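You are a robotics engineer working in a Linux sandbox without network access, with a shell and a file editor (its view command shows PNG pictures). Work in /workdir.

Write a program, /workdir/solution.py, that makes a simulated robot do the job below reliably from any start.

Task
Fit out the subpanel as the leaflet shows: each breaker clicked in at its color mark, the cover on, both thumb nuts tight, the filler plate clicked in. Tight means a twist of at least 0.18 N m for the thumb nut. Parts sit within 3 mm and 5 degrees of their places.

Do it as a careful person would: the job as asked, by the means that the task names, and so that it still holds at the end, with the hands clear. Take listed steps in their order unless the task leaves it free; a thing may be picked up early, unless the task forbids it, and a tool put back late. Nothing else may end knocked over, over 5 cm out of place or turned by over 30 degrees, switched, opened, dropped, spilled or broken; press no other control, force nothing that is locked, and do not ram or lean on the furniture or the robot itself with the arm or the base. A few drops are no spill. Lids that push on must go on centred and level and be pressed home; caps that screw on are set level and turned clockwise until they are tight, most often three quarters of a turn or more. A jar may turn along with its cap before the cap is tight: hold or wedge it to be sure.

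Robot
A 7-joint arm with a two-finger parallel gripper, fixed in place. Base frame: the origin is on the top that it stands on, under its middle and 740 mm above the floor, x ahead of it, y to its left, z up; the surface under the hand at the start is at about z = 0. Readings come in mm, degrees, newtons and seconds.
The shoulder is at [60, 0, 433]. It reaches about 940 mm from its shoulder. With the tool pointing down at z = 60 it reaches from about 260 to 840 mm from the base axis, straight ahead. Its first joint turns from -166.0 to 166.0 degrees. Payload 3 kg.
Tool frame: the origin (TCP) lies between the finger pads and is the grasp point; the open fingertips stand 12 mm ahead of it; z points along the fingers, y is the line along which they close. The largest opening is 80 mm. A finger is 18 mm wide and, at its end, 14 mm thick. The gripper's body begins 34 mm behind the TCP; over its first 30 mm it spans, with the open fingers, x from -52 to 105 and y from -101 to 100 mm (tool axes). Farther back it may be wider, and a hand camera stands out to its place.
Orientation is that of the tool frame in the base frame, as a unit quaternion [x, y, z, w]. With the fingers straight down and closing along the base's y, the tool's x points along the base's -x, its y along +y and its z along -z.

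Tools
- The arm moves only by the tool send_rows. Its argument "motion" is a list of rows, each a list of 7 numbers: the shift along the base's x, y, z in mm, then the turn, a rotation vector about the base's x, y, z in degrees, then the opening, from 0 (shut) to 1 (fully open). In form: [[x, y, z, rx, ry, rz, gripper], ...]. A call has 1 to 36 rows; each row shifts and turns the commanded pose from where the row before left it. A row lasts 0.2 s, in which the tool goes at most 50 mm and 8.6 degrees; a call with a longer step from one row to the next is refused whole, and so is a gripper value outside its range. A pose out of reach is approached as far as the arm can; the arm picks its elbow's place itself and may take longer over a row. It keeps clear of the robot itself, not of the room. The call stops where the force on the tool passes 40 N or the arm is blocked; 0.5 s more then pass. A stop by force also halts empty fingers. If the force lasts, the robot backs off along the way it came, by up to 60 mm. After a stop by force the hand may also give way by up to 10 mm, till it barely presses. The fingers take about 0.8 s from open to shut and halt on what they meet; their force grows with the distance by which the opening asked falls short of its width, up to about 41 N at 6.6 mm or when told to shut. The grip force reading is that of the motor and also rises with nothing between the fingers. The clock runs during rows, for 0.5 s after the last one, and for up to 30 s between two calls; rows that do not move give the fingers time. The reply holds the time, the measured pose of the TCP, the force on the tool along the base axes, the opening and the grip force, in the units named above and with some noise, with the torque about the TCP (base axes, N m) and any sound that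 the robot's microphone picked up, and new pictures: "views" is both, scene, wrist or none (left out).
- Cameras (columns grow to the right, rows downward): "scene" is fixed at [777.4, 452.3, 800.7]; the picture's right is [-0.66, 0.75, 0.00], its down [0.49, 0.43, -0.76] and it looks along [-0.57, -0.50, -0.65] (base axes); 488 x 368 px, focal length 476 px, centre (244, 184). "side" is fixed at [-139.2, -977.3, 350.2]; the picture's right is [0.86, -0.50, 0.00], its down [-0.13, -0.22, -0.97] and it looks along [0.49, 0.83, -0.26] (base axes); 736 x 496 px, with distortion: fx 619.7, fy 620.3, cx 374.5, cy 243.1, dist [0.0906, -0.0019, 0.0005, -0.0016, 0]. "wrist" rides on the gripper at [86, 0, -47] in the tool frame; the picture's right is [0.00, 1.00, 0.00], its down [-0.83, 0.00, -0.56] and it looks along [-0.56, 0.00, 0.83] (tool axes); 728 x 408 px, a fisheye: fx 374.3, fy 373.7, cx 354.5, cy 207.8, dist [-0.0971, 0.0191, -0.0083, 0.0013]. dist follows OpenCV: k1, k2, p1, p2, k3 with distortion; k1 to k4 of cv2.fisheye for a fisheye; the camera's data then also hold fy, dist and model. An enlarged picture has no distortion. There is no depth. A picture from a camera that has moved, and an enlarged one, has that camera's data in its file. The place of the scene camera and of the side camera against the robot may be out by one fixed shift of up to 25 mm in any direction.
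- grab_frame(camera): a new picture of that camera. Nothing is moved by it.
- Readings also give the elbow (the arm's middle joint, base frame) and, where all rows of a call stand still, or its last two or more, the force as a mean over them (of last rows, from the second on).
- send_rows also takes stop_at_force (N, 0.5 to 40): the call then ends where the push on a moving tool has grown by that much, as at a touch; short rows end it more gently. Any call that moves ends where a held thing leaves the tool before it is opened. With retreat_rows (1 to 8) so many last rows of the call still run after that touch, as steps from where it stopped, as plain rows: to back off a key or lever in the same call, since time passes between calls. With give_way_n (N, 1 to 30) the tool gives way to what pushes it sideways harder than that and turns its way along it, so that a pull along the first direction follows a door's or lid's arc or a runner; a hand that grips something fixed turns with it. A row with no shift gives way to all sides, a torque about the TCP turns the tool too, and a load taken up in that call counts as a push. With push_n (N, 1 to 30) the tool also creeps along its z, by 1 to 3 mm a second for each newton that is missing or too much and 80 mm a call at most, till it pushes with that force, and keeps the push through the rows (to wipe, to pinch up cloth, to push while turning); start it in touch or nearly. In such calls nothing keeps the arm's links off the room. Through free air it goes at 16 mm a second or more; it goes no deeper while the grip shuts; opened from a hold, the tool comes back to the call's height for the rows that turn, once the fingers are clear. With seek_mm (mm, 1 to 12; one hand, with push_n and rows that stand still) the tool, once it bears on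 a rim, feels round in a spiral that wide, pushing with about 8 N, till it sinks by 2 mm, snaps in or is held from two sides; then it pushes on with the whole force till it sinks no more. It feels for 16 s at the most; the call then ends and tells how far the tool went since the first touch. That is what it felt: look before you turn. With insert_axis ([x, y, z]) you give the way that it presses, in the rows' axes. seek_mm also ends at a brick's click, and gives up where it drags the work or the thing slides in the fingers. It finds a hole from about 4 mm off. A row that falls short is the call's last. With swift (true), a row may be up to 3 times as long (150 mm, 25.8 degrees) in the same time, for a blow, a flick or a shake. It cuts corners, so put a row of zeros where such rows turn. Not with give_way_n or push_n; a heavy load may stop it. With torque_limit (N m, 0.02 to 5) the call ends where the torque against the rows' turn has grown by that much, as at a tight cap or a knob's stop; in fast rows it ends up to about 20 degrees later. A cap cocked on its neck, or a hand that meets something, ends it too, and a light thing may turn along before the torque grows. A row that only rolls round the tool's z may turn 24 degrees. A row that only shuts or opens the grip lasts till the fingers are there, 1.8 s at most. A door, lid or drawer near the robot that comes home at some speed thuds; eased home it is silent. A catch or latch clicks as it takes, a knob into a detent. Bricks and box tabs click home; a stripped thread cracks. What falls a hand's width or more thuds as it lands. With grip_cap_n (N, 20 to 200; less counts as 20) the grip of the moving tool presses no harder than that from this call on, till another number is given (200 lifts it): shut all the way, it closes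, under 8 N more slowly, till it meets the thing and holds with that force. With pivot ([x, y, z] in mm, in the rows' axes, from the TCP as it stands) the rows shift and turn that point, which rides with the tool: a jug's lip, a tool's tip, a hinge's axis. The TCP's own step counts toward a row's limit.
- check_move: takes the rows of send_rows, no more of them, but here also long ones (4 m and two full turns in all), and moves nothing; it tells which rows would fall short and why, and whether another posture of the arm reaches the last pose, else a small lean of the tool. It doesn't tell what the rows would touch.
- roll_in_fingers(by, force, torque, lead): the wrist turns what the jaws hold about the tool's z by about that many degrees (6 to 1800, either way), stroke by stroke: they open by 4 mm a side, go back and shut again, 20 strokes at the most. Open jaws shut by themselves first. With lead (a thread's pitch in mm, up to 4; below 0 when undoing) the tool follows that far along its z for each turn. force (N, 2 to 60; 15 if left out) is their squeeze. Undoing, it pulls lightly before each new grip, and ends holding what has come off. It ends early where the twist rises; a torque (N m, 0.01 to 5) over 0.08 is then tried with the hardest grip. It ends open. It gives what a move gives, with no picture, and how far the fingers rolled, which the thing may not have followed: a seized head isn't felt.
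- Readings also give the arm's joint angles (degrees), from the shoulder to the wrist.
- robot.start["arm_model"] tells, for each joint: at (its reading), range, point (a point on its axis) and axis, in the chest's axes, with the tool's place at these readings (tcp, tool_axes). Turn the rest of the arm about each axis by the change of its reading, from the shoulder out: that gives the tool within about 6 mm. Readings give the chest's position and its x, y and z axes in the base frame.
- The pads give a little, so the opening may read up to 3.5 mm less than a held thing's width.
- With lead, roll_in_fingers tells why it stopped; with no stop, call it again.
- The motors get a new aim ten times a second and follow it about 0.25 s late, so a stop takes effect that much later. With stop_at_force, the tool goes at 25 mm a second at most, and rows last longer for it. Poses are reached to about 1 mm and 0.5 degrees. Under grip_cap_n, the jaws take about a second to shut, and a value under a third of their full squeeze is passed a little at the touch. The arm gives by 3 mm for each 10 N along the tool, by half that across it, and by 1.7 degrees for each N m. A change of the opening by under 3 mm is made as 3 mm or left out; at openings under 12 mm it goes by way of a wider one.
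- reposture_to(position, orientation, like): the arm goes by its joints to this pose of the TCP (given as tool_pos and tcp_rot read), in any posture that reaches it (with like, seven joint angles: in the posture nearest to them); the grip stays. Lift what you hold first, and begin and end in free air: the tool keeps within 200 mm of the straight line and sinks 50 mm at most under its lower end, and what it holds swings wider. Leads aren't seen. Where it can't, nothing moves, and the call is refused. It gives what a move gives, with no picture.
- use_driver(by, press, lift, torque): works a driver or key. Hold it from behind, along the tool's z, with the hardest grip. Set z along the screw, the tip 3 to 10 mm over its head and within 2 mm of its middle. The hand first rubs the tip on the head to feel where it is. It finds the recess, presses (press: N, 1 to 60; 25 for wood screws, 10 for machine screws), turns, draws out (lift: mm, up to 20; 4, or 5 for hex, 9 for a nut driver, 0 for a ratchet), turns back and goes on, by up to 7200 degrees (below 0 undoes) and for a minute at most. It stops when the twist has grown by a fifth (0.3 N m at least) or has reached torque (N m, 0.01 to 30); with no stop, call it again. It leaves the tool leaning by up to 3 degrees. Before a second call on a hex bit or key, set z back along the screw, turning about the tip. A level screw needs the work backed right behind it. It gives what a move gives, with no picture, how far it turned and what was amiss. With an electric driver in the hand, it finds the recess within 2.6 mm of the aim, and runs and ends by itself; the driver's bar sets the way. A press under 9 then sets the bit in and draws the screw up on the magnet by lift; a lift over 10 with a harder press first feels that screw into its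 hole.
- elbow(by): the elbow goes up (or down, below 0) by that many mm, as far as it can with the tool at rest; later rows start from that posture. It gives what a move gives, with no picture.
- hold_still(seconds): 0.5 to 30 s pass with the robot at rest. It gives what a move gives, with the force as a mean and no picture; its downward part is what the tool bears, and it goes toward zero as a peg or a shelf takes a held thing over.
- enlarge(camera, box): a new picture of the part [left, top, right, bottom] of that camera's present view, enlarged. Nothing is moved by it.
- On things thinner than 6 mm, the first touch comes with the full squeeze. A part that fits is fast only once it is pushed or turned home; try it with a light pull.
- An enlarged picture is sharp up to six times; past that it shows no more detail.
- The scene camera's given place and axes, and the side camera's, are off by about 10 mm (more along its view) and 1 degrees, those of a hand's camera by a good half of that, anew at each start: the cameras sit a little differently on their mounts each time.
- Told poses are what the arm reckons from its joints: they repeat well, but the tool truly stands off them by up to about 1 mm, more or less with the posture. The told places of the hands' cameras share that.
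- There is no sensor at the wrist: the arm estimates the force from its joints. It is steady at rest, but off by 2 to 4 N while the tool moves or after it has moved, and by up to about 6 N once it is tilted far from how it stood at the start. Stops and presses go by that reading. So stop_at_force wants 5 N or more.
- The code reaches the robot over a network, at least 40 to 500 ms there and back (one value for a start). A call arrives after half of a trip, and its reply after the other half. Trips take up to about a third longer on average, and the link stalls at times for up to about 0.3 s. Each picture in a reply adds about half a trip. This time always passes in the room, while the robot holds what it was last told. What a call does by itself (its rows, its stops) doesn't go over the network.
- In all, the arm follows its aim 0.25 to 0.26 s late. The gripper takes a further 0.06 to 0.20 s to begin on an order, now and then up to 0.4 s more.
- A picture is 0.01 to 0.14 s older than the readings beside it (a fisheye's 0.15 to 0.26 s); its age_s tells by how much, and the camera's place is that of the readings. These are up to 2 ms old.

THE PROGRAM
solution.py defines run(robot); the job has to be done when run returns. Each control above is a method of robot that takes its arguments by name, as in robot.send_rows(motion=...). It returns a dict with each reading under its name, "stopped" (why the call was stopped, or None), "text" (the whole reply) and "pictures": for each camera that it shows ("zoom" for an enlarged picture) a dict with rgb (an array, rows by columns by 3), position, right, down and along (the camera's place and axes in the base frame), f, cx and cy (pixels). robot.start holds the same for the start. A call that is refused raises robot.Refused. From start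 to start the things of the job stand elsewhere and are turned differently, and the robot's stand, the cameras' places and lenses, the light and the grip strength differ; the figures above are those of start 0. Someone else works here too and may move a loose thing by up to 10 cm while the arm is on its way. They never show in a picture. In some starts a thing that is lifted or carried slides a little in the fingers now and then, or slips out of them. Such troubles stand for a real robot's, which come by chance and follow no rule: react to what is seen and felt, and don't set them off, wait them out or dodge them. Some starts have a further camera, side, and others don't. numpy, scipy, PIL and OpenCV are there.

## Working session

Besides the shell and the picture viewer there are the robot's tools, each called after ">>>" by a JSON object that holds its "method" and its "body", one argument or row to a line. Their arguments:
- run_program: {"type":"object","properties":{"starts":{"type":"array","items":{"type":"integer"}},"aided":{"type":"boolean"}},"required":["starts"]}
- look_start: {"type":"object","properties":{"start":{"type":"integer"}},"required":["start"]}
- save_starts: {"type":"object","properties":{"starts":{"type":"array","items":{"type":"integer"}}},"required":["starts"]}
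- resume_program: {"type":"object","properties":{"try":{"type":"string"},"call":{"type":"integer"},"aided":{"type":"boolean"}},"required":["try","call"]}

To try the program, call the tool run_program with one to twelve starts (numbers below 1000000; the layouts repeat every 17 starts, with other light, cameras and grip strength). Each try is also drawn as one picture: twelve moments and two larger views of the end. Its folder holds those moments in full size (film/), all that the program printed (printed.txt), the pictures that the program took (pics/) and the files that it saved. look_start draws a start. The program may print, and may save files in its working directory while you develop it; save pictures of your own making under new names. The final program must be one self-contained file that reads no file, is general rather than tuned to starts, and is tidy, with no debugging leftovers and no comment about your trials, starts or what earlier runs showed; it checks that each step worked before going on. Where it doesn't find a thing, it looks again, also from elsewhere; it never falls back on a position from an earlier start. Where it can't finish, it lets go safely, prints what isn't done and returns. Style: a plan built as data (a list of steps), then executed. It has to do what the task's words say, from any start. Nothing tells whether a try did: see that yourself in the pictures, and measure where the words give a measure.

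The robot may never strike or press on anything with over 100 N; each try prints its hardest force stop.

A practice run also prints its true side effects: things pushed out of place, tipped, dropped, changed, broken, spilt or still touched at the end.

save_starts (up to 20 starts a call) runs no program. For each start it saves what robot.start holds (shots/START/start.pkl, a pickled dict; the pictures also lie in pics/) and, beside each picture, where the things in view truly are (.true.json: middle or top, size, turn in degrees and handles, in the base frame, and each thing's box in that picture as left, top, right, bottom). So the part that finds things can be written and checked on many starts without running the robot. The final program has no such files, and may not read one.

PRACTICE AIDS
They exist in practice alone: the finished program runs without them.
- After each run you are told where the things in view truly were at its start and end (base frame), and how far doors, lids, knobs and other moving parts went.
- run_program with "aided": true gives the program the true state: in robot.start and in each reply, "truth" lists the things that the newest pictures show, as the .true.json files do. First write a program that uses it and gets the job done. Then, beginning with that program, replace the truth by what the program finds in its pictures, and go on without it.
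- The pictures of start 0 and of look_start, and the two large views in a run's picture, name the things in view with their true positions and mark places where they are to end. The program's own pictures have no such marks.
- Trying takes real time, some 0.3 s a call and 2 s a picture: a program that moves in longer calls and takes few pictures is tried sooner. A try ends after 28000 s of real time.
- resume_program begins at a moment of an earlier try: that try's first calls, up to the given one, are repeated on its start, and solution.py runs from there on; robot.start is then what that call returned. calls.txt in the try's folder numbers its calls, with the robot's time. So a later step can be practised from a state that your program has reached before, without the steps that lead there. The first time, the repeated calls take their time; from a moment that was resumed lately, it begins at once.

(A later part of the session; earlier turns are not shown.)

```bash
cd /workdir && cat src/d_find.py src/e_hand.py
```

```text
# --------------------------------------------------------------------------
# Finding a shape in pictures: by its colours first, then by its edges
# --------------------------------------------------------------------------

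# How each paint looks against the bench: log brightness, log red over green and log green over blue,
# each with its spread. A paint that looks otherwise in deep shade or in a glint has a second line.
LOOKS = (
    ("bench", (-0.15, -0.02, -0.02), (0.50, 0.07, 0.08)),
    ("black", (-0.70, -0.20, -0.32), (0.55, 0.08, 0.08)),
    ("black", (-1.50, -0.05, -0.10), (0.40, 0.15, 0.18)),
    ("paper", (0.00, -0.19, -0.28), (0.60, 0.08, 0.10)),
    ("grey", (-0.10, -0.28, -0.42), (0.55, 0.09, 0.10)),
    ("white", (0.50, -0.20, -0.28), (0.35, 0.07, 0.07)),
    ("blue", (-0.20, -0.68, -0.85), (0.60, 0.25, 0.22)),
    ("blue", (0.20, -0.40, -0.62), (0.50, 0.09, 0.10)),
    ("red", (-0.60, 0.80, -0.20), (0.60, 0.30, 0.20)),
    ("red", (0.10, 0.25, -0.26), (0.50, 0.15, 0.08)),
    ("green", (0.10, -0.85, 0.25), (0.60, 0.30, 0.30)),
    ("green", (0.30, -0.48, -0.05), (0.50, 0.10, 0.12)),
    ("yellow", (0.30, -0.03, 1.10), (0.55, 0.12, 0.50)),
    ("brass", (-0.20, 0.05, 0.62), (0.65, 0.15, 0.30)),
    ("brass", (0.65, -0.25, 0.40), (0.35, 0.15, 0.35)),
    ("hole", (-2.10, 0.40, 0.30), (0.70, 0.50, 0.50)),
)
PAINTS = list(dict.fromkeys(paint for paint, _, _ in LOOKS))
WORTH = dict.fromkeys((*COLOURS, "hole"), 4)


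class Chart:
    """A picture laid on a level square, as evidence of each paint against the bench."""

    def __init__(self, view, centre, half, cell, floor=0.0):
        self.view, self.cell, self.floor = view, cell, floor
        ticks = np.arange(-half, half, cell)
        self.grid = np.stack(np.meshgrid(centre[0] + ticks, centre[1] + ticks, floor, indexing="ij"), -1)[:, :, 0]
        pixels = view.project(self.grid)
        self.seen = view.shows(pixels) & ~view.hides(self.grid)
        blur = 0.4 * cell * view.focal[0] / (view.eye[2] - floor)
        picture = cv2.GaussianBlur(view.rgb.astype(np.float32), (0, 0), max(blur, 0.5))
        level = np.log(cv2.remap(picture, pixels.astype(np.float32), None, cv2.INTER_LINEAR) + 4)
        tones = np.dstack([level[..., 1], level[..., 0] - level[..., 1], level[..., 1] - level[..., 2]])
        warmth = tones[..., 1] + tones[..., 2]
        tones -= np.median(tones[self.seen & (warmth >= np.median(warmth[self.seen]))], axis=0)
        bench = (self.seen & (np.abs(tones[..., 1:]).max(-1) < 0.12)).astype(np.float32)
        tones[..., 0] -= self.blurred(tones[..., 0] * bench, 70) / (self.blurred(bench, 70) + 0.02)
        self.tones = tones
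        odds = np.full((len(PAINTS), *warmth.shape), 0.02, np.float32)
        for paint, mean, spread in LOOKS:
            odds[PAINTS.index(paint)] += np.exp(-0.5 * (((tones - mean) / spread) ** 2).sum(-1))
        self.evidence = self.seen * np.clip(np.log(odds / (odds[0] ** 0.6 * odds.max(0) ** 0.4)) / 2, -1, 1)

    def blurred(self, layer, millimetres):
        small = max(1, int(millimetres / self.cell / 4))
        coarse = cv2.resize(layer, None, fx=1 / small, fy=1 / small, interpolation=cv2.INTER_AREA)
        return cv2.resize(cv2.GaussianBlur(coarse, (0, 0), millimetres / self.cell / small), layer.shape[::-1])

    def cells(self, points):
        """Where points show on the chart, and how many cells they move per millimetre."""
        eye = self.view.eye
        gain = (eye[2] - self.floor) / np.maximum(eye[2] - points[:, 2:], 1)
        return (eye[:2] + (points[:, :2] - eye[:2]) * gain - self.grid[0, 0, :2]) / self.cell, gain / self.cell

    def match(self, shape, T, offsets):
        """The evidence, in square millimetres, for the shape at T moved by each offset; and the most there can be."""
        eye = apply(inv(T), self.view.eye)
        area = (shape.normals * unit(eye - shape.spots)).sum(1)
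        facing = np.flatnonzero(area > 0)
        facing = facing[~rays_blocked(eye, shape.spots[facing], shape.boxes)]
        lit = 0.65 + 0.35 * unit(shape.normals[facing]) @ T[2, :3]
        weights = area[facing] * lit * [WORTH.get(paint, 1) for paint in shape.paints[facing]]
        layers = np.array([PAINTS.index(paint) for paint in shape.paints[facing]])
        at, gain = self.cells(apply(T, shape.spots[facing]))
        size = len(self.grid)
        rows, columns = (np.clip(at[:, k] + 0.5 + np.outer(offsets[:, k], gain), 0, size - 1).astype(int) for k in (0, 1))
        return self.evidence.ravel()[(layers * size + rows) * size + columns] @ weights, weights.sum()

    def search(self, shape, poses, reach, step):
        """The best level shift of each pose within reach, as (evidence, share of the most, pose), best first."""
        ticks = np.arange(-(reach // step), reach // step + 1) * step
        offsets = np.stack(np.meshgrid(ticks, ticks), -1).reshape(-1, 2)
        offsets = offsets[np.hypot(*offsets.T) <= reach + step / 2]
        found = []
        for T in poses:
            scores, most = self.match(shape, T, offsets)
            found.append((scores.max(), scores.max() / most, shift(*offsets[scores.argmax()]) @ T))
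        return sorted(found, key=lambda entry: -entry[0])


def edge_points(shape, spacing):
    lengths = np.linalg.norm(shape.edges[:, 1] - shape.edges[:, 0], axis=1)
    counts = np.maximum(1, (lengths / spacing).astype(int))
    first, second = np.repeat(shape.edges, counts, axis=0).transpose(1, 0, 2)
    share = np.concatenate([(np.arange(n) + 0.5) / n for n in counts])[:, None]
    return first + share * (second - first), unit(second - first)


def edge_peaks(view, pixels, normals, scales, reach):
    """Across each point of an outline: how far off the picture's edges lie, in mm, and how clear they are."""
    ticks = np.linspace(-1.5 * reach, 1.5 * reach, 61)
    across = pixels[:, None] + normals[:, None] * (ticks * scales[:, None])[..., None]
    step, along = normals[:, None], (normals[:, ::-1] * [1, -1] * scales[:, None])[:, None]
    slope = sum(view.sample(across + k * along + step) - view.sample(across + k * along - step) for k in (-0.6, 0, 0.6))
    slope = np.linalg.norm(slope / 3, axis=-1) / np.sqrt(view.sample(across).mean(-1) / 100 + 0.1)
    before, middle, after = slope[:, :-2], slope[:, 1:-1], slope[:, 2:]
    peak = (middle > before) & (middle >= after)
    nudge = 0.5 * (before - after) / np.where(peak, before - 2 * middle + after, -np.inf)
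    return ticks[1:-1] + nudge * (ticks[1] - ticks[0]), peak * middle ** 2 / (middle ** 2 + 25 ** 2)


def refine(shape, view, T, spread, reaches, axes=np.eye(3)):
    """The pose near T that lays the shape's edges on the picture's, and the share of them that show.

    spread is the error to expect along and about the axes; reaches say how far to look, round by round."""
    points, directions = edge_points(shape, max(1.5, np.ptp(shape.bounds, axis=0).max() / 70))
    pivot = pose(apply(T, shape.middle), axes)
    numbers, prior = np.zeros(6), 1 / np.square(spread, dtype=float)

    def placed(x):
        return pivot @ twist(x) @ inv(pivot) @ T

    for reach in reaches:
        now = placed(numbers)
        world = apply(now, points)
        clear = (view.shows(view.project(world), 8) & ((world - view.eye) @ view.camera[:3, 2] > 10)
                 & ~view.hides(world) & ~rays_blocked(apply(inv(now), view.eye), points, shape.boxes))
        if clear.sum() < 12:
            return T, 0.0
        pixels, scales = view.project(world[clear]), 1 / view.grain(world[clear])
        normals = unit(view.project(apply(now, (points + 0.1 * directions)[clear])) - pixels)[:, ::-1] * [1, -1]
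        slopes = np.stack([((view.project(apply(placed(numbers + 0.01 * row), points[clear])) - pixels) * normals).sum(1)
                           for row in np.eye(6)], 1) / scales[:, None] / 0.01
        offsets, clarity = edge_peaks(view, pixels, normals, scales, reach)
        change = np.zeros(6)
        for width in np.geomspace(0.6 * reach, 0.25 * reach, 8):
            pull = clarity * np.exp(-0.5 * ((offsets - (slopes @ change)[:, None]) / width) ** 2)
            total = pull.sum(1)
            wanted, trust = (pull * offsets).sum(1) / (total + 1e-9), total / (total + 0.3)
            weighed = slopes.T * trust / (0.25 + 0.4 * reach) ** 2
            change = np.linalg.solve(weighed @ slopes + np.diag(prior), weighed @ wanted - prior * numbers)
        numbers = numbers + change
    return placed(numbers), trust.mean()


def distinct(found, count, distance, angle):
    """The first entries, each ending in a pose, that differ from those before them."""
    kept = []
    for entry in found:
        if all((np.array(apart(entry[-1], other[-1])) > (distance, angle)).any() for other in kept):
            kept.append(entry)
        if len(kept) == count:
            break
    return kept


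def locate(shape, chart, poses, reach, lift=0.4):
    """Where the shape shows best, within reach of one of the poses: (evidence, its share, edge support, pose)."""
    step = max(3.0, np.ptp(shape.bounds, axis=0).max() / 14)
    results = []
    for _, _, T in distinct(chart.search(shape, poses, reach, step)[:60], 4, 2 * step, 25):
        middle = pose(apply(T, shape.middle))
        turned = [middle @ turn("z", angle) @ inv(middle) @ T for angle in np.linspace(-7.5, 7.5, 7)]
        T = chart.search(shape, turned, step, step / 4)[0][2]
        finest = max(0.7, 0.6 * chart.view.grain(middle[:3, 3]))
        T, support = refine(shape, chart.view, T, [step, step, lift, 0.2, 0.2, 4], np.geomspace(0.6 * step + 1, finest, 3))
        evidence, most = chart.match(shape, T, np.zeros((1, 2)))
        results.append((evidence[0], evidence[0] / most, support, T))
    return max(results, key=lambda result: result[0] * result[2])


# --------------------------------------------------------------------------
# The hand: moving, gripping, looking
# --------------------------------------------------------------------------

class Trouble(Exception):
    """Something did not go as planned."""


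class Hand:
    def __init__(self, robot):
        self.robot = robot
        self.reply = robot.start
        self.aim = self.pose
        self.opening = min(1.0, self.gap / FULL_GAP)
        self.mount = np.eye(4)
        self.lens = None
        self.sounds = ""

    @property
    def pose(self):
        return pose(self.reply["tool_pos"], Rotation.from_quat(self.reply["tcp_rot"]).as_matrix())

    @property
    def joints(self):
        return np.array(self.reply["joint angles"], float)

    @property
    def gap(self):
        return self.reply["finger_gap"]

    @property
    def force(self):
        return np.array(self.reply.get("mean force", self.reply["force"]), float)

    def call(self, control, **arguments):
        try:
            reply = getattr(self.robot, control)(**arguments)
        except self.robot.Refused as refusal:
            raise Trouble(f"{control} was refused: {refusal}") from None
        if "tool_pos" in reply:
            self.reply = reply
        self.sounds += " ".join(line for line in reply["text"].splitlines() if line.startswith("heard"))
        return reply

    def rows(self, poses):
        return [[*(B[:3, 3] - A[:3, 3]).tolist(), *rotvec(B[:3, :3] @ A[:3, :3].T).tolist(), self.opening]
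                for A, B in zip(poses, poses[1:])]

    def can_pass(self, waypoints):
        return not self.call("check_move", motion=self.rows([self.aim, *waypoints])).get("would fall short")

    def move(self, *waypoints, step=40.0, rest=0, **options):
        """Takes the tool through the waypoints, step mm a row; tells whether it got there."""
        rows = self.rows(fill_in([self.aim, *waypoints], step, 8.0)) if waypoints else []
        rows += [[0.0] * 6 + [self.opening]] * rest
        for first in range(0, len(rows), 36):
            reply = self.call("send_rows", motion=rows[first:first + 36], **options)
            if reply["stopped"] or "out of reach" in reply["text"]:
                self.aim = self.pose
                return False
        if "push_n" in options:
            self.aim = self.pose
        elif waypoints:
            self.aim = waypoints[-1]
        return True

    def go(self, *waypoints, **options):
        if not self.move(*waypoints, **options):
            raise Trouble(f"the arm did not get there: {self.reply['stopped'] or 'out of reach'}")

    def creep(self, *waypoints):
        """Moves slowly, and gives up at a touch."""
        self.go(*waypoints, step=20, stop_at_force=8)

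    def settle(self):
        """Lets the arm come to rest, and reckons further moves from where it truly is."""
        self.move(rest=2)
        self.aim = self.pose

    def jaws(self, width):
        if abs(width - self.opening * FULL_GAP) > 0.1:
            self.opening = width / FULL_GAP
            self.move(rest=1)

    def reposture(self, joints, splits=2):
        T = tool_at(joints)
        try:
            self.call("reposture_to", position=T[:3, 3].tolist(), like=joints.tolist(),
                      orientation=Rotation.from_matrix(T[:3, :3]).as_quat().tolist())
        except Trouble:
            if not splits:
                raise
            self.reposture((self.joints + joints) / 2, splits - 1)
            self.reposture(joints, splits - 1)
        self.aim = self.pose if self.reply["stopped"] else T
        if self.reply["stopped"]:
            raise Trouble(f"the arm was stopped: {self.reply['stopped']}")

    def swing(self, joints, room):
        """Takes the empty hand to a posture, round the things in the room."""
        if np.abs(joints - self.joints).max() < 0.5:
            return
        route = find_route(self.joints, joints, PALM + fingers(self.opening * FULL_GAP), room)
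        if route is None:
            raise Trouble("the arm finds no way round the things")
        for posture in route:
            self.reposture(posture)
        self.move(rest=1)

    def look(self, screens, points=None):
        """The whole picture, or the part of it round the points enlarged."""
        screens = [*screens, (self.pose, finger_boxes(self.gap) + PALM_BOXES)]
        if points is None:
            self.lens = View(self.call("grab_frame", camera="wrist")["pictures"]["wrist"], self.mount, screens)
            return self.lens
        pixels = self.lens.pixels(apply(inv(self.pose @ CAMERA_ON_TOOL @ self.mount), points))
        low, high = pixels.min(0), pixels.max(0)
        half = np.minimum(max((high - low).max() / 2, 45), self.lens.size / 2)
        middle = np.clip((low + high) / 2, half, self.lens.size - half)
        frame = np.r_[middle - half, middle + half].round().astype(int).tolist()
        return View(self.call("enlarge", camera="wrist", box=frame)["pictures"]["zoom"], self.mount, screens)
```

```bash
cd /workdir && cat src/g_look.py
```

```text
# --------------------------------------------------------------------------
# Looking the bench over
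# --------------------------------------------------------------------------

PARTS = {"blue breaker": 2, "red breaker": 2, "green breaker": 1, "yellow breaker": 1, "thumb nut": 2, "filler plate": 1}
# Rounds of places for the camera: reach from the shoulder, height, and bearings from the likeliest one.
OVERLOOKS = ((500, 620, (0, 38, -38, 76, -76, 114, -114, 152, -152)),
             (660, 550, (0, 25, -25, 50, -50, 75, -75)),
             (360, 560, (15, -25, 55, -65, 95, -105)))


def bearing_of(point):
    return math.degrees(math.atan2(point[1] - SHOULDER[1], point[0] - SHOULDER[0]))


def blobs(chart):
    """Points where something small stands out from the bench, the clearest first."""
    layer = dict(zip(PAINTS, np.maximum(chart.evidence, 0)))
    bare = (chart.seen & (np.abs(chart.tones[..., 1:]).max(-1) < 0.14)).astype(np.float32)
    solid = np.max([layer[paint] for paint in ("black", "white", *COLOURS)], axis=0)
    found = []
    for strength, size in ((solid, 13), (np.maximum(layer["brass"], layer["yellow"]), 6)):
        score = chart.blurred(strength, size) - chart.blurred(strength, 4 * size)
        score *= np.minimum(1, 2.2 * chart.blurred(bare, 3.5 * size) / (chart.blurred(np.float32(chart.seen), 3.5 * size) + 0.01))
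        width = int(4 * size / chart.cell) | 1
        peaks = (score == cv2.dilate(score, np.ones((width, width)))) & (score > 0.13) & chart.seen
        found += zip(score[peaks], chart.grid[peaks])
    return [point for _, point in sorted(found, key=lambda entry: -entry[0])]


def shows_colour(thing, chart):
    """Whether a breaker's handle and mark show in its own colour."""
    shape = thing.shape
    coloured = np.isin(shape.paints, COLOURS)
    if not coloured.any():
        return True
    eye = apply(inv(thing.pose), chart.view.eye)
    spots = shape.spots[coloured & ((shape.normals * (eye - shape.spots)).sum(1) > 0)]
    spots = spots[~rays_blocked(eye, spots, shape.boxes)]
    rows, columns = np.clip(chart.cells(apply(thing.pose, spots))[0] + 0.5, 0, len(chart.grid) - 1).astype(int).T
    votes = {paint: (chart.evidence[PAINTS.index(paint), rows, columns] > 0.3).sum() for paint in COLOURS}
    own = votes.pop(shape.paints[coloured][0])
    return own > max(0.15 * len(spots), *votes.values())


def identify(view, point):
    """The part that stands near the point, if any."""
    chart, found = Chart(view, point, 110, 1.5), []
    for kind in PARTS:
        shape = SHAPES[kind]
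        poses = [flat(*point[:2], yaw) @ rest for rest in shape.rests for yaw in ([0] if shape.round else range(0, 360, 15))]
        evidence, share, support, T = locate(shape, chart, poses, 18 if shape.round else 40)
        thing = Thing(kind, T)
        if share > 0.3 and support > 0.2 and share * support > 0.1 and shows_colour(thing, chart):
            found.append((evidence * support, thing))
    return max(found, key=lambda entry: entry[0], default=(0, None))[1]


def align(mount, panel, sightings):
    """The camera's mount and the panel's pose that agree best with sightings (view, model points, pixels)."""
    def solution(x):
        return twist(x[:6]), flat(*panel[:2, 3], yaw_of(panel)) @ twist(x[6:])

    def misfit(x):
        camera, T = solution(x)
        misses = [(view.pixels(apply(inv(view.told @ camera) @ T, points)) - pixels).ravel() * 6 / math.sqrt(len(points))
                  for view, points, pixels in sightings]
        return np.concatenate([*misses, x / [6, 6, 6, 0.6, 0.6, 0.6, 30, 30, 0.5, 0.05, 0.05, 5]])

    return solution(least_squares(misfit, np.r_[mount[:3, 3], rotvec(mount[:3, :3]), np.zeros(6)], loss="soft_l1").x)


class Lookout:
    """Keeps the notes of the bench true to what the wrist camera sees."""

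    def __init__(self, hand, bench):
        self.hand, self.bench = hand, bench

    @property
    def panel(self):
        return self.bench.all("panel")[0]

    def look(self, points=None, without=None):
        return self.hand.look(self.bench.screens(without), points)

    def stand_at(self, *poses):
        """Brings the tool to the first pose in a posture from which it can pass the others; tells whether it could."""
        room = self.bench.room()
        paths = follow(postures(poses[0]), fill_in(poses))
        paths = [path for path in paths if arm_clearance(path, PALM, room).min() > 22 and joint_slack(path).min() > 2]
        if not paths or hand_clearance(fill_in(poses), PALM + fingers(0), room).min() < 20:
            return False
        best = min(paths, key=lambda path: awkwardness(path).max() + np.abs(path[0] - self.hand.joints).max() / 25)
        self.hand.swing(best[0], room)
        return True

    def overlooks(self, near):
        """Pictures from above, of the place near the point first."""
        self.hand.jaws(0)
        first = np.clip(bearing_of(near), -85, 85)
        for reach, height, offsets in OVERLOOKS:
            for bearing in (first + offset for offset in offsets if abs(first + offset) < 105):
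                camera = shift(*SHOULDER[:2]) @ turn("z", bearing) @ shift(reach, 0, height) @ TOOL_DOWN @ turn("z", 90)
                if self.stand_at(camera @ inv(CAMERA_ON_TOOL)):
                    yield self.look()

    def find_large(self, kind, near, poses=None):
        """Finds the panel, the leaflet or the cover: near one of the poses, or else anywhere."""
        shape = SHAPES[kind]
        for view in self.overlooks(near):
            chart = Chart(view, view.eye, 720, 4.0)
            anywhere = [flat(*view.eye[:2], yaw) for yaw in range(0, 360, 12)]
            _, share, support, T = locate(shape, chart, poses or anywhere, 170 if poses else 400, lift=5)
            if share > 0.4 and support > 0.25 and share * support > 0.15:
                thing = Thing(kind, T)
                self.bench.add(thing)
                return thing, view
        raise Trouble(f"the {kind} is nowhere to be seen")

    def missing(self, kinds):
        return [kind for kind in kinds if len(self.bench.all(kind)) < PARTS[kind]]

    def find_parts(self, kinds, near):
        """Looks until none of the parts of these kinds is missing."""
        for view in self.overlooks(near):
            points = [point for point in blobs(Chart(view, view.eye, 620, 3.5, floor=12))
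                      if np.linalg.norm((point - SHOULDER)[:2]) < 930 and np.linalg.norm(point - self.panel.middle) < 800
                      and np.linalg.norm((point - view.eye)[:2]) < 480]
            blanks = 0
            for point in points:
                if blanks < 6 and self.bench.solids().point_gap(point) > 14:
                    thing = identify(self.look(point + corners(box(-70, 70, -70, 70, 0, 0))), point)
                    blanks += not (thing and self.note(thing))
                if not self.missing(kinds):
                    return

    def note(self, found):
        """Notes a part as newly found or, with all of its kind known, as moved; tells whether it is news."""
        if self.bench.solids().point_gap(found.middle) < 5:
            return False
        if not self.missing([found.kind]):
            others = [thing for thing in self.bench.all(found.kind)
                      if not thing.fitted and np.linalg.norm(thing.middle - found.middle) < 150]
            if not others:
                return False
            self.bench.things.remove(min(others, key=lambda thing: np.linalg.norm(thing.middle - found.middle)))
        self.bench.add(found)
        return True

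    def seek(self, kind, near):
        if kind == "cover":
            self.find_large(kind, near)
        else:
            self.find_parts([kind], near)

    def calibrate(self, first_view):
        """Learns how the camera sits on the hand from pictures of the panel, taken with the hand rolled round."""
        hand, panel, views = self.hand, self.panel, [first_view]
        points = edge_points(panel.shape, 12)[0]

        def sighting(view, doubt):
            view.camera = view.told @ hand.mount
            T = panel.pose
            if doubt > 6:
                T = locate(panel.shape, Chart(view, panel.middle, 400, 3.0), [T], doubt, lift=6)[3]
            T, _ = refine(panel.shape, view, T, [4, 4, 4, 1, 1, 1], (4, 2.5, 1.5, 1) if doubt > 2 else (1.5, 1))
            shown = points[view.shows(view.project(apply(T, points))) & ~view.hides(apply(T, points))]
            return view, shown, view.project(apply(T, shown))

        sightings = [sighting(first_view, 20)]
        outward = unit(panel.pose[:2, 3] - SHOULDER[:2])
        spot = panel.pose[:2, 3] + outward * max(0, 345 - np.linalg.norm(panel.pose[:2, 3] - SHOULDER[:2]))
        for height, doubt, rolls in ((400, 20, (-90, 90)), (205, 4, (135, 45, -45, -135))):
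            ways = ([flat(*spot, bearing_of(spot) + start + roll, height) @ TOOL_DOWN
                     for roll in np.linspace(rolls[0], rolls[-1], 7)] for start in (0, 45, -45, 90, -90, 180))
            way = next((way for way in ways if self.stand_at(*way)), None)
            if way is None:
                raise Trouble("the camera cannot be brought over the panel")
            stride = 6 // (len(rolls) - 1)
            for k in range(0, 7, stride):
                hand.go(*way[max(0, k - stride + 1):k + 1], rest=2)
                views.append(self.look(without=panel))
                sightings.append(sighting(views[-1], doubt))
                hand.mount, panel.pose = align(hand.mount, panel.pose, sightings)
        hand.mount, panel.pose = align(hand.mount, panel.pose, [sighting(view, 1) for view in views])

    def survey(self):
        hand = self.hand
        hand.go(shift(z=max(0, UNSEEN_TOP + 60 - hand.aim[2, 3])) @ hand.aim)
        panel, view = self.find_large("panel", hand.aim[:3, 3] + [400, 0, 0])
        behind = [panel.pose @ flat(0, 265, yaw) @ SHAPES["leaflet"].rests[0] for yaw in (-4, 4)]
        leaflet, leaflet_view = self.find_large("leaflet", behind[0][:3, 3], behind)
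        self.calibrate(view)
        leaflet_view.camera = leaflet_view.told @ hand.mount
        leaflet.pose = locate(leaflet.shape, Chart(leaflet_view, leaflet.middle, 600, 4.0), [leaflet.pose], 30, lift=2)[3]
        self.find_large("cover", apply(panel.pose, [-250, 0, 0]))
        self.find_parts(PARTS, apply(panel.pose, [350, 0, 0]))

    def confirm(self, thing):
        """Measures a thing anew from close by; tells whether it is still about where it was."""
        shape = thing.shape
        size = np.ptp(shape.bounds, axis=0).max()
        view = self.look(apply(thing.pose, corners(shape.bounds + [[-14], [14]])), without=thing)
        chart = Chart(view, thing.middle, size + 70, size / 110 + 0.5)
        _, share, support, T = locate(shape, chart, [thing.pose], 10)
        if support < 0.22 or share < 0.2:
            return False
        thing.pose = T
        return True

    def hold_of(self, thing, hold):
        """How the fingers hold a thing that may have slid between them."""
        tool = self.hand.pose
        T = tool @ inv(hold)
        view = self.hand.look([], apply(T, corners(thing.shape.bounds + [[-8], [8]])))
        T, support = refine(thing.shape, view, T, [2, 0.4, 2, 0.7, 4, 0.7], (3, 1.6, 0.9, 0.6), tool[:3, :3])
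        return inv(T) @ tool, support
```

```bash
cd /workdir && cat src/h_job.py
```

```text
# --------------------------------------------------------------------------
# The job
# --------------------------------------------------------------------------

@dataclass(eq=False)
class Step:
    """One part to fit. Steps of one stage may change places; places are in the panel's frame."""
    stage: int
    words: str
    kind: str
    places: list
    fasten: Callable


# Small level shifts with which a part is offered again, in the panel's frame.
WIGGLES = ((0, 0), (0, 0), (1.1, 0), (-1.1, 0), (0, 1.1), (0, -1.1))
NUT_START = STUD_TOP - 3
TIGHT = 0.3


class Fitter:
    def __init__(self, robot):
        self.hand, self.bench = Hand(robot), Bench()
        self.lookout = Lookout(self.hand, self.bench)
        self.held = None  # the thing in the fingers
        self.hold = None  # the tool in its frame
        self.trail = []  # the way it has come

    # Taking a thing and putting it down

    def reach_for(self, thing, leg):
        """Brings the hand down to the leg's grip."""
        hand, G = self.hand, thing.pose @ leg.grip.hold
        near = G @ shift(z=-28)
        hand.go(perch_over(G))
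        hand.creep(near)
        hand.settle()
        hand.creep(G if leg.grip.width else shift(z=4) @ G)

    def slide(self, thing, leg):
        hand = self.hand
        self.reach_for(thing, leg)
        if hand.move(shift(z=-8) @ hand.aim, step=2, stop_at_force=6):
            raise Trouble("the fingertips found nothing to press on")
        hand.go(shift(z=-1.6) @ hand.aim, rest=1)
        step = leg.goal[:3, 3] - thing.pose[:3, 3]
        thing.pose = leg.goal
        hand.go(pose(step) @ hand.aim, step=5, stop_at_force=18)

    def take(self, thing, leg):
        hand = self.hand
        self.reach_for(thing, leg)
        hand.jaws(0)
        if not -4.5 < hand.gap - leg.grip.width < 2 or hand.gap < 1.5:
            hand.jaws(leg.grip.opening)
            raise Trouble("the fingers did not close on it")
        self.held, self.hold, self.trail = thing, leg.grip.hold, [hand.aim]

    def carry(self, way):
        hand = self.hand
        hand.creep(shift(z=12) @ hand.aim)
        self.trail += way
        hand.go(*way, step=30, rest=2)
        self.check_hold()

    def check_hold(self):
        if self.hand.gap < 1.5:
            raise Trouble("it slipped out of the fingers")
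        hold, support = self.lookout.hold_of(self.held, self.hold)
        slid, turned = apart(inv(hold), inv(self.hold))
        if support > 0.2 and (slid > 1.5 or turned > 1.5):
            self.hold = hold

    def lower(self, T, force=7.0, past=4.0):
        """Brings the tool straight down to T until it touches; gives the height over T at which it did."""
        hand = self.hand
        if hand.aim[2, 3] - T[2, 3] < 7 or hand.move(shift(z=6) @ T, step=20, stop_at_force=force):
            hand.move(shift(z=-past) @ T, step=2, stop_at_force=force)
        if hand.gap < 1.5:
            raise Trouble("it slipped out of the fingers")
        return hand.pose[2, 3] - T[2, 3]

    def let_go(self, at):
        self.held.pose, self.held = at, None
        self.hand.jaws(min(max(self.hand.gap + 14, 24), FULL_GAP))

    def set_down(self, goal):
        T = goal @ self.hold
        self.hand.go(pose([*T[:2, 3], self.hand.aim[2, 3]], T[:3, :3]))
        if self.lower(T) > 7:
            raise Trouble("something is in the way on the bench")
        self.let_go(goal)

    def back_off(self):
        hand = self.hand
        hand.settle()
        if hand.aim[2, 3] < UNSEEN_TOP:
            first = shift(z=12) @ hand.aim if hand.gap < 1.5 else hand.aim @ shift(z=-28)
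            hand.move(first, perch_over(hand.aim), step=25)

    def recover(self):
        """Frees the hand after a trouble: what it still holds goes back the way it came."""
        hand = self.hand
        if self.held and hand.gap > 1.5:
            way = [T for T in self.trail[1:]]
            nearest = min(range(len(way)), key=lambda k: apart(way[k], hand.pose)[0], default=-1)
            way = way[:nearest + 1][::-1]
            if way:
                hand.move(shift(z=max(0, way[0][2, 3] - hand.aim[2, 3])) @ hand.aim, step=15)
                hand.move(*way, step=25)
            self.lower(self.trail[0], past=10)
            self.let_go(self.held.pose)
        self.held = None
        self.back_off()

    # Fitting

    def over(self, place, height, wiggle=(0, 0)):
        """Brings the held thing exactly over its place, and gives the tool's pose there."""
        T = place @ shift(*wiggle) @ self.hold
        self.hand.creep(shift(z=height) @ T)
        self.hand.settle()
        self.hand.creep(shift(z=height) @ T)
        return T

    def click_in(self, place, clear, forces):
        hand = self.hand
        for wiggle in WIGGLES:
            T = self.over(place, clear, wiggle)
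            hand.sounds = ""
            if self.lower(T, force=10) < 6:
                for force, step in forces:
                    if "snap" not in hand.sounds:
                        hand.move(shift(z=-14) @ T, step=step, stop_at_force=force)
                        hand.settle()
                if "snap" in hand.sounds:
                    return
            hand.go(shift(z=clear) @ T, step=10, rest=2)
            self.check_hold()
        raise Trouble("it does not click in")

    def fit_breaker(self, place, aside):
        if np.any(aside):
            self.hand.creep(pose(2.5 * unit(aside) + 20 * UP) @ place @ self.hold)
        self.click_in(place, 16 if np.any(aside) else 80, ((30, 3), (38, 5)))

    def fit_filler(self, place, aside):
        self.click_in(place, 20, ((18, 2), (30, 3), (38, 5)))

    def put_over_studs(self, place, clear, slack):
        hand = self.hand
        for wiggle in WIGGLES:
            T = self.over(place, clear, wiggle)
            if self.lower(T) > slack:
                hand.move(rest=3, push_n=9, seek_mm=3)
            if abs(hand.pose[2, 3] - T[2, 3]) < slack:
                return
            hand.go(shift(z=clear) @ hand.aim, step=10, rest=2)
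            self.check_hold()
        raise Trouble("it does not go over the stud")

    def fit_cover(self, place, aside):
        self.put_over_studs(place, 16, 2.5)

    def fit_nut(self, place, aside):
        self.put_over_studs(place, 7, 1.6)
        self.held.pose, self.held = place, None
        for _ in range(5):
            reply = self.hand.call("roll_in_fingers", by=1080, force=20, torque=TIGHT, lead=1.0)
            self.hand.aim, self.hand.opening = self.hand.pose, self.hand.gap / FULL_GAP
            if "hold nothing" in reply["text"]:
                break
            if "twist" in reply["text"]:
                return
        raise Trouble("it does not come tight")

    # A step from start to end

    def aside_of(self, step, place):
        """How far from its place a breaker comes down, to keep off those that are in."""
        offsets = [apply(inv(place), thing.middle)[0] for thing in self.bench.things if thing.fitted]
        return -14 * sum(np.sign(x) for x in offsets if abs(x) < 45) * place[:3, 0] * ("breaker" in step.kind)

    def choose(self, step, banned):
        places = [self.lookout.panel.pose @ place for place in step.places]
        aside = self.aside_of(step, places[0])
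        planners = [Planner(self.bench, thing, places, aside, banned)
                    for thing in self.bench.all(step.kind) if not thing.fitted]
        for stage in range(4):
            options = [(planner.thing, planner.leg(stage)) for planner in planners]
            if any(leg for _, leg in options):
                return *min((option for option in options if option[1]), key=lambda option: option[1].cost), aside
        return None

    def run_leg(self, step, thing, leg, aside):
        if not leg.grip.width:
            self.slide(thing, leg)
        else:
            self.take(thing, leg)
            self.carry(leg.way)
            if leg.final:
                step.fasten(self, leg.goal, aside)
                thing.fitted = True
                if self.held:
                    self.let_go(leg.goal)
            else:
                self.set_down(leg.goal)
        self.back_off()

    def do(self, step):
        """Tells whether the step got done."""
        hand, banned, near = self.hand, [], self.lookout.panel.middle
        for _ in range(16):
            try:
                if not any(not thing.fitted for thing in self.bench.all(step.kind)):
                    self.lookout.seek(step.kind, near)
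                choice = self.choose(step, banned)
                if choice is None:
                    return False
                thing, leg, aside = choice
                hand.jaws(leg.grip.opening)
                hand.swing(leg.posture, self.bench.room())
                planned, near = thing.pose, thing.middle
                if not self.lookout.confirm(thing):
                    self.bench.things.remove(thing)
                    self.lookout.seek(step.kind, near)
                elif (np.array(apart(planned, thing.pose)) > (5, 5)).any():
                    continue
                elif not hand.can_pass([*approach(thing.pose @ leg.grip.hold), *leg.way, leg.goal @ leg.grip.hold]):
                    banned.append(leg.posture)
                else:
                    self.run_leg(step, thing, leg, aside)
                    if thing.fitted:
                        return True
            except Trouble as trouble:
                print(f"{step.words}: {trouble}")
                self.recover()
        return False


def build_plan():
    plan, slot = [], 0
    for colour, poles in MARKS:
        plan.append(Step(0, f"the {colour} breaker at slot {slot + 1}", f"{colour} breaker",
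                         [shift(slot_x(slot, poles), SLOT_Y, SEAT)], Fitter.fit_breaker))
        slot += poles
    plan.append(Step(1, "the cover", "cover", [shift(z=RIM)], Fitter.fit_cover))
    plan += [Step(2, f"the {side} thumb nut", "thumb nut", [shift(*stud, NUT_START)], Fitter.fit_nut)
             for side, stud in zip(("left", "right"), STUDS)]
    plan.append(Step(3, "the filler plate", "filler plate",
                     [flat(slot_x(slot), SLOT_Y, yaw, FILLER_SEAT) for yaw in (0, 180)], Fitter.fit_filler))
    return plan


def execute(fitter, plan):
    """Takes the steps off the plan as they get done; one that fails is tried again after the rest of its stage."""
    failures = Counter()
    while plan:
        stage = [step for step in plan if step.stage == plan[0].stage]
        step = min(stage, key=failures.__getitem__)
        if failures[step] >= 3:
            return
        if fitter.do(step):
            plan.remove(step)
        else:
            failures[step] += 1


def run(robot):
    fitter, plan = Fitter(robot), build_plan()
    try:
        fitter.lookout.survey()
        execute(fitter, plan)
    except Trouble as trouble:
        print(f"Giving up: {trouble}")
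    print("Not done: " + ", ".join(step.words for step in plan) if plan else "The subpanel is fitted out.")
```

```bash
cd /workdir && cat src/f_plan.py
```

```text
# --------------------------------------------------------------------------
# What stands on the bench, and how a thing can be carried across it
# --------------------------------------------------------------------------

UNSEEN_TOP = 470.0
LOOSE_TOP = 88.0
CARRY_HEIGHTS = ((88, 88), (88, 105), (105, 105), (88, 117), (117, 117), (88, 129), (129, 129), (152, 152))
MOST_EFFORT = 900


@dataclass(eq=False)
class Thing:
    kind: str
    pose: np.ndarray
    fitted: bool = False

    @property
    def shape(self):
        return SHAPES[self.kind]

    @property
    def middle(self):
        return apply(self.pose, self.shape.middle)

    @property
    def corners(self):
        return apply(self.pose, corners(self.shape.bounds))


class Bench:
    def __init__(self):
        self.things = []
        self.firm = np.zeros((0, 2), np.float32)

    def add(self, thing):
        """Notes a thing, and that there is bench under it."""
        self.things.append(thing)
        feet = thing.corners[thing.corners[:, 2] < 12, :2]
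        self.firm = np.concatenate([self.firm, feet]).astype(np.float32)

    def all(self, kind):
        return [thing for thing in self.things if thing.kind == kind]

    def screens(self, without=None):
        return [(np.eye(4), [*STAND_BOXES, TRUNK_BOX]),
                *[(thing.pose, thing.shape.boxes) for thing in self.things if thing is not without]]

    def solids(self, without=None):
        return STAND + Solids(*[(thing.pose, thing.shape.bulk) for thing in self.things if thing is not without])

    def room(self, without=None):
        """All that the arm has to keep clear of, the unseen space round the work included."""
        known = np.concatenate([self.firm, corners(box(-200, 200, -200, 200, 0, 0))[:, :2]])
        outwards = [turn("z", angle) for angle in range(0, 360, 30)]
        wall = [box(0, 900, -1200, 1200, 0, UNSEEN_TOP)]
        fence = [(T @ shift((known @ T[:2, 0]).max() + 250 if self.all("leaflet") else 200), wall) for T in outwards]
        return self.solids(without) + Solids(*fence)

    def inside(self, point):
        """How far a point lies within the stretch of bench that things have stood on."""
        return cv2.pointPolygonTest(cv2.convexHull(self.firm), (float(point[0]), float(point[1])), True)


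@dataclass(eq=False)
class Grip:
    hold: np.ndarray  # the tool in the thing's frame
    width: float  # nothing for a fingertip that presses on the thing
    fitting: bool = False
    cost: float = 0.0

    @property
    def opening(self):
        return min(max(self.width + 14, 24), FULL_GAP) if self.width else 0.0


@dataclass(eq=False)
class Leg:
    """One move of a thing: the grip, the posture at the perch, the tool's way and the thing's goal."""
    grip: Grip
    posture: np.ndarray
    way: list
    goal: np.ndarray
    cost: float
    final: bool = False


def perch_over(G):
    """Where the hand waits and looks before it goes to G."""
    back = G @ shift(z=-70)
    return shift(z=max(0, 135 - back[2, 3])) @ back


def approach(G):
    return [perch_over(G), G @ shift(z=-28), G]


def tilt_of(T):
    return math.degrees(math.acos(np.clip(-T[2, 2], -1, 1)))


@cache
def grips(shape, up):
    """The ways to close the fingers on a thing that lies with its direction up uppermost, the best first."""
    down, own, found = -np.array(up, float), Solids((np.eye(4), shape.boxes)), []
    depth = (corners(shape.bounds) @ down).max()
    tips = corners(box(-9, 9, 0, 0, 0, FINGERTIP))
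    for rank, pinch in enumerate(shape.pinches):
        axis = np.eye(3)[pinch.axis]
        if abs(axis @ down) > 0.5:
            continue
        for tilt, y in product((0, 22, -22, 27, -27, 13, -13, 35, -35, 43, -43), (axis, -axis)):
            z = twist(np.r_[0, 0, 0, tilt * axis])[:3, :3] @ down
            hold = pose(pinch.point, np.array([np.cross(y, z), y, z]).T)
            hold[2, 3] += max(0, pinch.ledge + 0.9 - apply(hold, tips)[:, 2].min())
            hold[:3, 3] -= down * max(0, (apply(hold, tips) @ down).max() + 1.8 - depth)
            holds = np.array([shift(z=extra) @ hold for extra in (0, 1, 2)])
            clear = (PALM + fingers(pinch.width + 2)).gap(holds, own) > 0.5
            for yaw in range(0, 180, 30) if shape.round else [0]:
                if clear.any():
                    found.append(Grip(turn("z", yaw) @ holds[clear.argmax()], pinch.width,
                                      rank == 0 and z[2] < -0.999, abs(tilt) / 4 + 2 * rank))
    return sorted(found, key=lambda grip: grip.cost)


def presses(shape, T, heading):
    """The ways to set the shut fingertips on a thing so that it slides along heading and does not tip."""
    spots, middle = apply(T, shape.spots), apply(T, shape.middle)
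    usable = (unit(shape.normals) @ T[2, :3] > 0.9) & ~np.isin(shape.paints, COLOURS)
    usable[usable] = ~rays_blocked(apply(inv(T), middle + 1e5 * UP), shape.spots[usable], shape.boxes)
    foot = cv2.convexHull(spots[spots[:, 2] < spots[:, 2].min() + 1, :2].astype(np.float32))
    steady = [p for p in spots[usable] if all(cv2.pointPolygonTest(foot, tuple(q[:2]), True) > spare
                                              for q, spare in ((p, 4), (p + 0.6 * p[2] * heading, -2.5)))]
    if not steady:
        return
    outward = math.degrees(math.atan2(middle[1] - SHOULDER[1], middle[0] - SHOULDER[0]))
    points = [min(steady, key=lambda p: np.linalg.norm((p - aim)[:2])) for aim in (middle, middle + 14 * heading)]
    for point, tilt, yaw, flip in product(points, (0, 25, 38), (0, 180, 30, -30, 60, -60, 90, -90, 135, -135), (0, 180)):
        G = pose(point) @ turn("z", outward + yaw) @ turn("y", -tilt) @ turn("z", flip) @ TOOL_DOWN
        yield Grip(inv(T) @ G @ shift(9 * np.sign(round(G[2, 0], 3)), 0, -FINGERTIP), 0.0)


def yaw_and_slope(T):
    """The heading of the tool's closing line, and the tool's turn once that heading is taken out."""
    yaw = math.degrees(math.atan2(-T[0, 1], T[1, 1]))
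    return yaw, turn("z", -yaw) @ pose(turn=T[:3, :3])


def sweeps(A, B):
    """Ways from A to B, round the arm's foot or straight, each with a cost."""
    (yaw_a, slope_a), (yaw_b, slope_b) = yaw_and_slope(A), yaw_and_slope(B)
    a, b = (complex(*(T[:2, 3] - SHOULDER[:2])) for T in (A, B))
    swing = np.angle(b / a)
    roll = (yaw_b - yaw_a - math.degrees(swing) + 180) % 360 - 180
    shares = np.linspace(0, 1, 9)
    slopes = [between(slope_a, slope_b, share) for share in shares]
    heights = np.interp(shares, (0, 0.5) if B[2, 3] > A[2, 3] else (0.5, 1), (A[2, 3], B[2, 3]))
    tracks = [(abs(a) + radial * (abs(b) - abs(a))) * np.exp(1j * (np.angle(a) + shares * swing))
              for radial in (shares, 1 - (1 - shares) ** 3, shares ** 3)]
    for detour, track in enumerate([*tracks, a + shares * (b - a)]):
        for spin in (roll, roll - math.copysign(360, roll))[:1 + (abs(roll) > 50)]:
            yaws = yaw_a + shares * (math.degrees(swing) + spin)
            yield abs(spin) / 25 + 1.5 * detour, [flat(SHOULDER[0] + p.real, SHOULDER[1] + p.imag, yaw, z) @ slope
                                                  for p, yaw, z, slope in zip(track, yaws, heights, slopes)]


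def cheapest(legs, count):
    """The best of the first few legs that there are."""
    return min(islice(filter(None, legs), count), key=lambda leg: leg.cost, default=None)


class Planner:
    """Finds the next leg that brings a thing to its place, by way of the bench if it has to be taken anew."""

    def __init__(self, bench, thing, places, aside=(0, 0, 0), banned=()):
        self.bench, self.thing, self.shape, self.places = bench, thing, thing.shape, places
        self.room = bench.room(without=thing)
        self.aside, self.banned = aside, banned
        self.known, self.effort = {}, 0

    def stances(self, G, opening, spare):
        """The postures at the perch from which the hand may come to G, if there is room for it there."""
        key = G.round(2).tobytes(), opening, spare
            poses, jaws = fill_in(approach(G), 14), fingers(opening)
            fits = (len(self.clear_postures(G, spare)) and hand_clearance(poses, PALM, self.room).min() > 6 + spare
                    and jaws.lowest(poses).min() > 1 and jaws.gap(poses, self.room).min() > 2.5 + spare)
            self.known[key] = self.clear_postures(poses[0], spare) if fits else ()

    def clear_postures(self, T, spare):
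        found = postures(T, 8.0)
        found = found[joint_slack(found) > 2 + spare]
        for other in self.banned:
            found = found[np.abs(found - other).max(1) > 25]
        return found[arm_clearance(found, PALM, self.room) > 20 + spare] if len(found) else found

    def course(self, starts, G, way, load, spare):
        """The cost and first posture of the best way for the arm to come to G and go on from there."""
        coming, going = fill_in(approach(G), 30, 9), fill_in([G, *way], 30, 9)
        paths = follow(starts, np.concatenate([coming, going[1:]]))
        paths = paths[joint_slack(paths[:, -1]) > 2 + spare]
        costs = awkwardness(paths[:, ::2]).max(1, initial=0)
        self.effort += 1
        for k in np.argsort(costs)[:8]:
            if (arm_clearance(paths[k, len(coming) - 1:], PALM + load, self.room).min() > 18 + spare
                    and arm_clearance(paths[k, :len(coming)], PALM, self.room).min() > 18 + spare):
                return costs[k], paths[k, 0]
        return None

    def ways(self, G, T, load, spare):
        """Ways through the air from over G to over T that keep the hand and its load clear."""
        lows = [load.lowest(X[None])[0] for X in (G, T)]
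        carried, outward = load + PALM, unit(G[:2, 3] - SHOULDER[:2])
        for sidestep in range(0, 100, 12):
            low = pose(np.r_[sidestep * outward, 16]) @ G
            if carried.gap(fill_in([low, shift(z=130) @ low]), STAND).min() > 12:
                break
        rise = [shift(z=16) @ G, low] if sidestep else []
        tried = set()
        for first, last in CARRY_HEIGHTS:
            if last < lows[1] + 16:
                continue
            for cost, sweep in sweeps(shift(z=first - lows[0] - 16) @ low, shift(z=last - lows[1]) @ T):
                poses = fill_in(sweep, 25, 10)
                if (cost not in tried and load.lowest(poses).min() > LOOSE_TOP - 25
                        and carried.gap(poses, self.room).min() > 10 + spare):
                    tried.add(cost)
                    yield cost + (first + last) / 60, rise + sweep

    def carry(self, start, goal, grip, final, spare):
        G, T = start @ grip.hold, goal @ grip.hold
        starts = self.stances(G, grip.opening, spare) if tilt_of(T) < 80 and self.effort < MOST_EFFORT else ()
        if not len(starts) or not (final or len(self.stances(T, grip.opening, 4.0))):
            return None
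        load = Solids((inv(grip.hold), self.shape.boxes))
        for cost, way in islice(self.ways(G, pose(self.aside) @ T if final else T, load, spare), 4):
            found = self.course(starts, G, [*way, T], load, spare)
            if found:
                return Leg(grip, found[1], way, goal, found[0] + cost + grip.cost + max(0, tilt_of(T) - 69), final)
        return None

    def carries(self, start, goal, final=False, spare=0.0):
        up = start[2, :3] * (np.abs(start[2, :3]) == np.abs(start[2, :3]).max())
        return (self.carry(start, goal, grip, final, spare)
                for grip in grips(self.shape, tuple(np.sign(up))) if grip.fitting or not final)

    def finishes(self, start, spare=0.0):
        return (leg for place in self.places for leg in self.carries(start, place, True, spare))

    def merit(self, points, liked=400.0):
        """How handy each spot on the bench is: near the liked reach, with no tall thing close by."""
        reach = np.linalg.norm(points - SHOULDER[:2], axis=1)
        space = self.room.point_gap(np.c_[points, np.full(len(points), 70.0)])
        return np.minimum(space, 130) - np.maximum(0, liked - 80 - reach) - np.maximum(0, reach - liked) * 0.6

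    def stops(self, rest):
        """For one bare spot of the bench after another, the poses in which the thing could rest there."""
        ticks = np.arange(-900, 901, 25.0)
        points = np.array([point for point in product(ticks, ticks) if self.bench.inside(point) > 10])
        radius = np.linalg.norm(np.ptp(self.shape.bounds, axis=0)[:2]) / 2
        points = points[self.room.point_gap(np.c_[points, np.full(len(points), 5.0)]) > radius + 8]
        target = self.places[0][:2, 3]
        liked = min(np.linalg.norm(target - SHOULDER[:2]) + 70, 470)
        merits = self.merit(points, liked) - np.linalg.norm(points - target, axis=1) / 8
        chosen = []
        for point in points[np.argsort(-merits)]:
            if len(chosen) < 8 and all(np.linalg.norm(point - other) > 65 for other in chosen):
                chosen.append(point)
                yield [flat(*point, yaw) @ rest for yaw in ([0] if self.shape.round else range(0, 360, 30))]

    def stand_ups(self, start, spare=0.0):
        """Legs that leave the thing upright where it can be taken for fitting."""
        for poses in self.stages:
            legs = [cheapest(self.carries(start, stage, spare=spare), 1) for stage in poses]
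            yield from (leg for leg in sorted(filter(None, legs), key=lambda leg: leg.cost) if self.serves(leg.goal))

    def serves(self, stage):
        key = stage.tobytes()
            self.known[key] = any(self.finishes(stage, 2.0))

    def turnings(self, start):
        """Legs that leave the thing on the same side, where it can be stood up."""
        rest = max(self.shape.rests, key=lambda T: T[2, :3] @ start[2, :3])
        for halfway in chain.from_iterable(self.stops(rest)):
            leg = cheapest(self.carries(start, halfway), 1)
            if leg and any(self.stand_ups(halfway, 2.0)):
                yield leg

    def slides(self, start):
        """Legs that slide the thing under a fingertip to a handier spot."""
        steps = np.array([turn("z", angle)[:3, 0] * length for angle in range(0, 360, 20) for length in (30, 55, 80)])
        here = self.thing.middle
        gains = self.merit((here + steps)[:, :2]) - self.merit(here[None, :2])
        body = Solids((np.eye(4), self.shape.boxes))
        gap = min(6.0, body.gap(start[None], self.room)[0] - 1)
        for step in steps[np.argsort(-gains)][:(gains > 8).sum()]:
            goal = pose(step) @ start
            if (self.bench.inside(here + step) < min(10, self.bench.inside(here))
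                    or body.gap(fill_in([start, goal], 8), self.room).min() < gap):
                continue
            for grip in presses(self.shape, start, unit(step)):
                G, T = start @ grip.hold, goal @ grip.hold
                starts = self.stances(G, 0.0, 0.0)
                found = len(starts) and len(self.stances(T, 0.0, 0.0)) and self.course(starts, G, [T], Solids(), 0.0)
                if found and (PALM + fingers(0)).gap(fill_in([G, T]), self.room).min() > 4:
                    yield Leg(grip, found[1], [T], goal, found[0])

    @cached_property
    def stages(self):
        return list(self.stops(self.shape.rests[0]))

    def leg(self, stage):
        """A leg that fits the thing (stage 0), or that brings it one, two or three legs short of that."""
        legs = (self.finishes, self.stand_ups, self.turnings, self.slides)[stage]
        return cheapest(legs(self.thing.pose), 1 if stage else 4)
```

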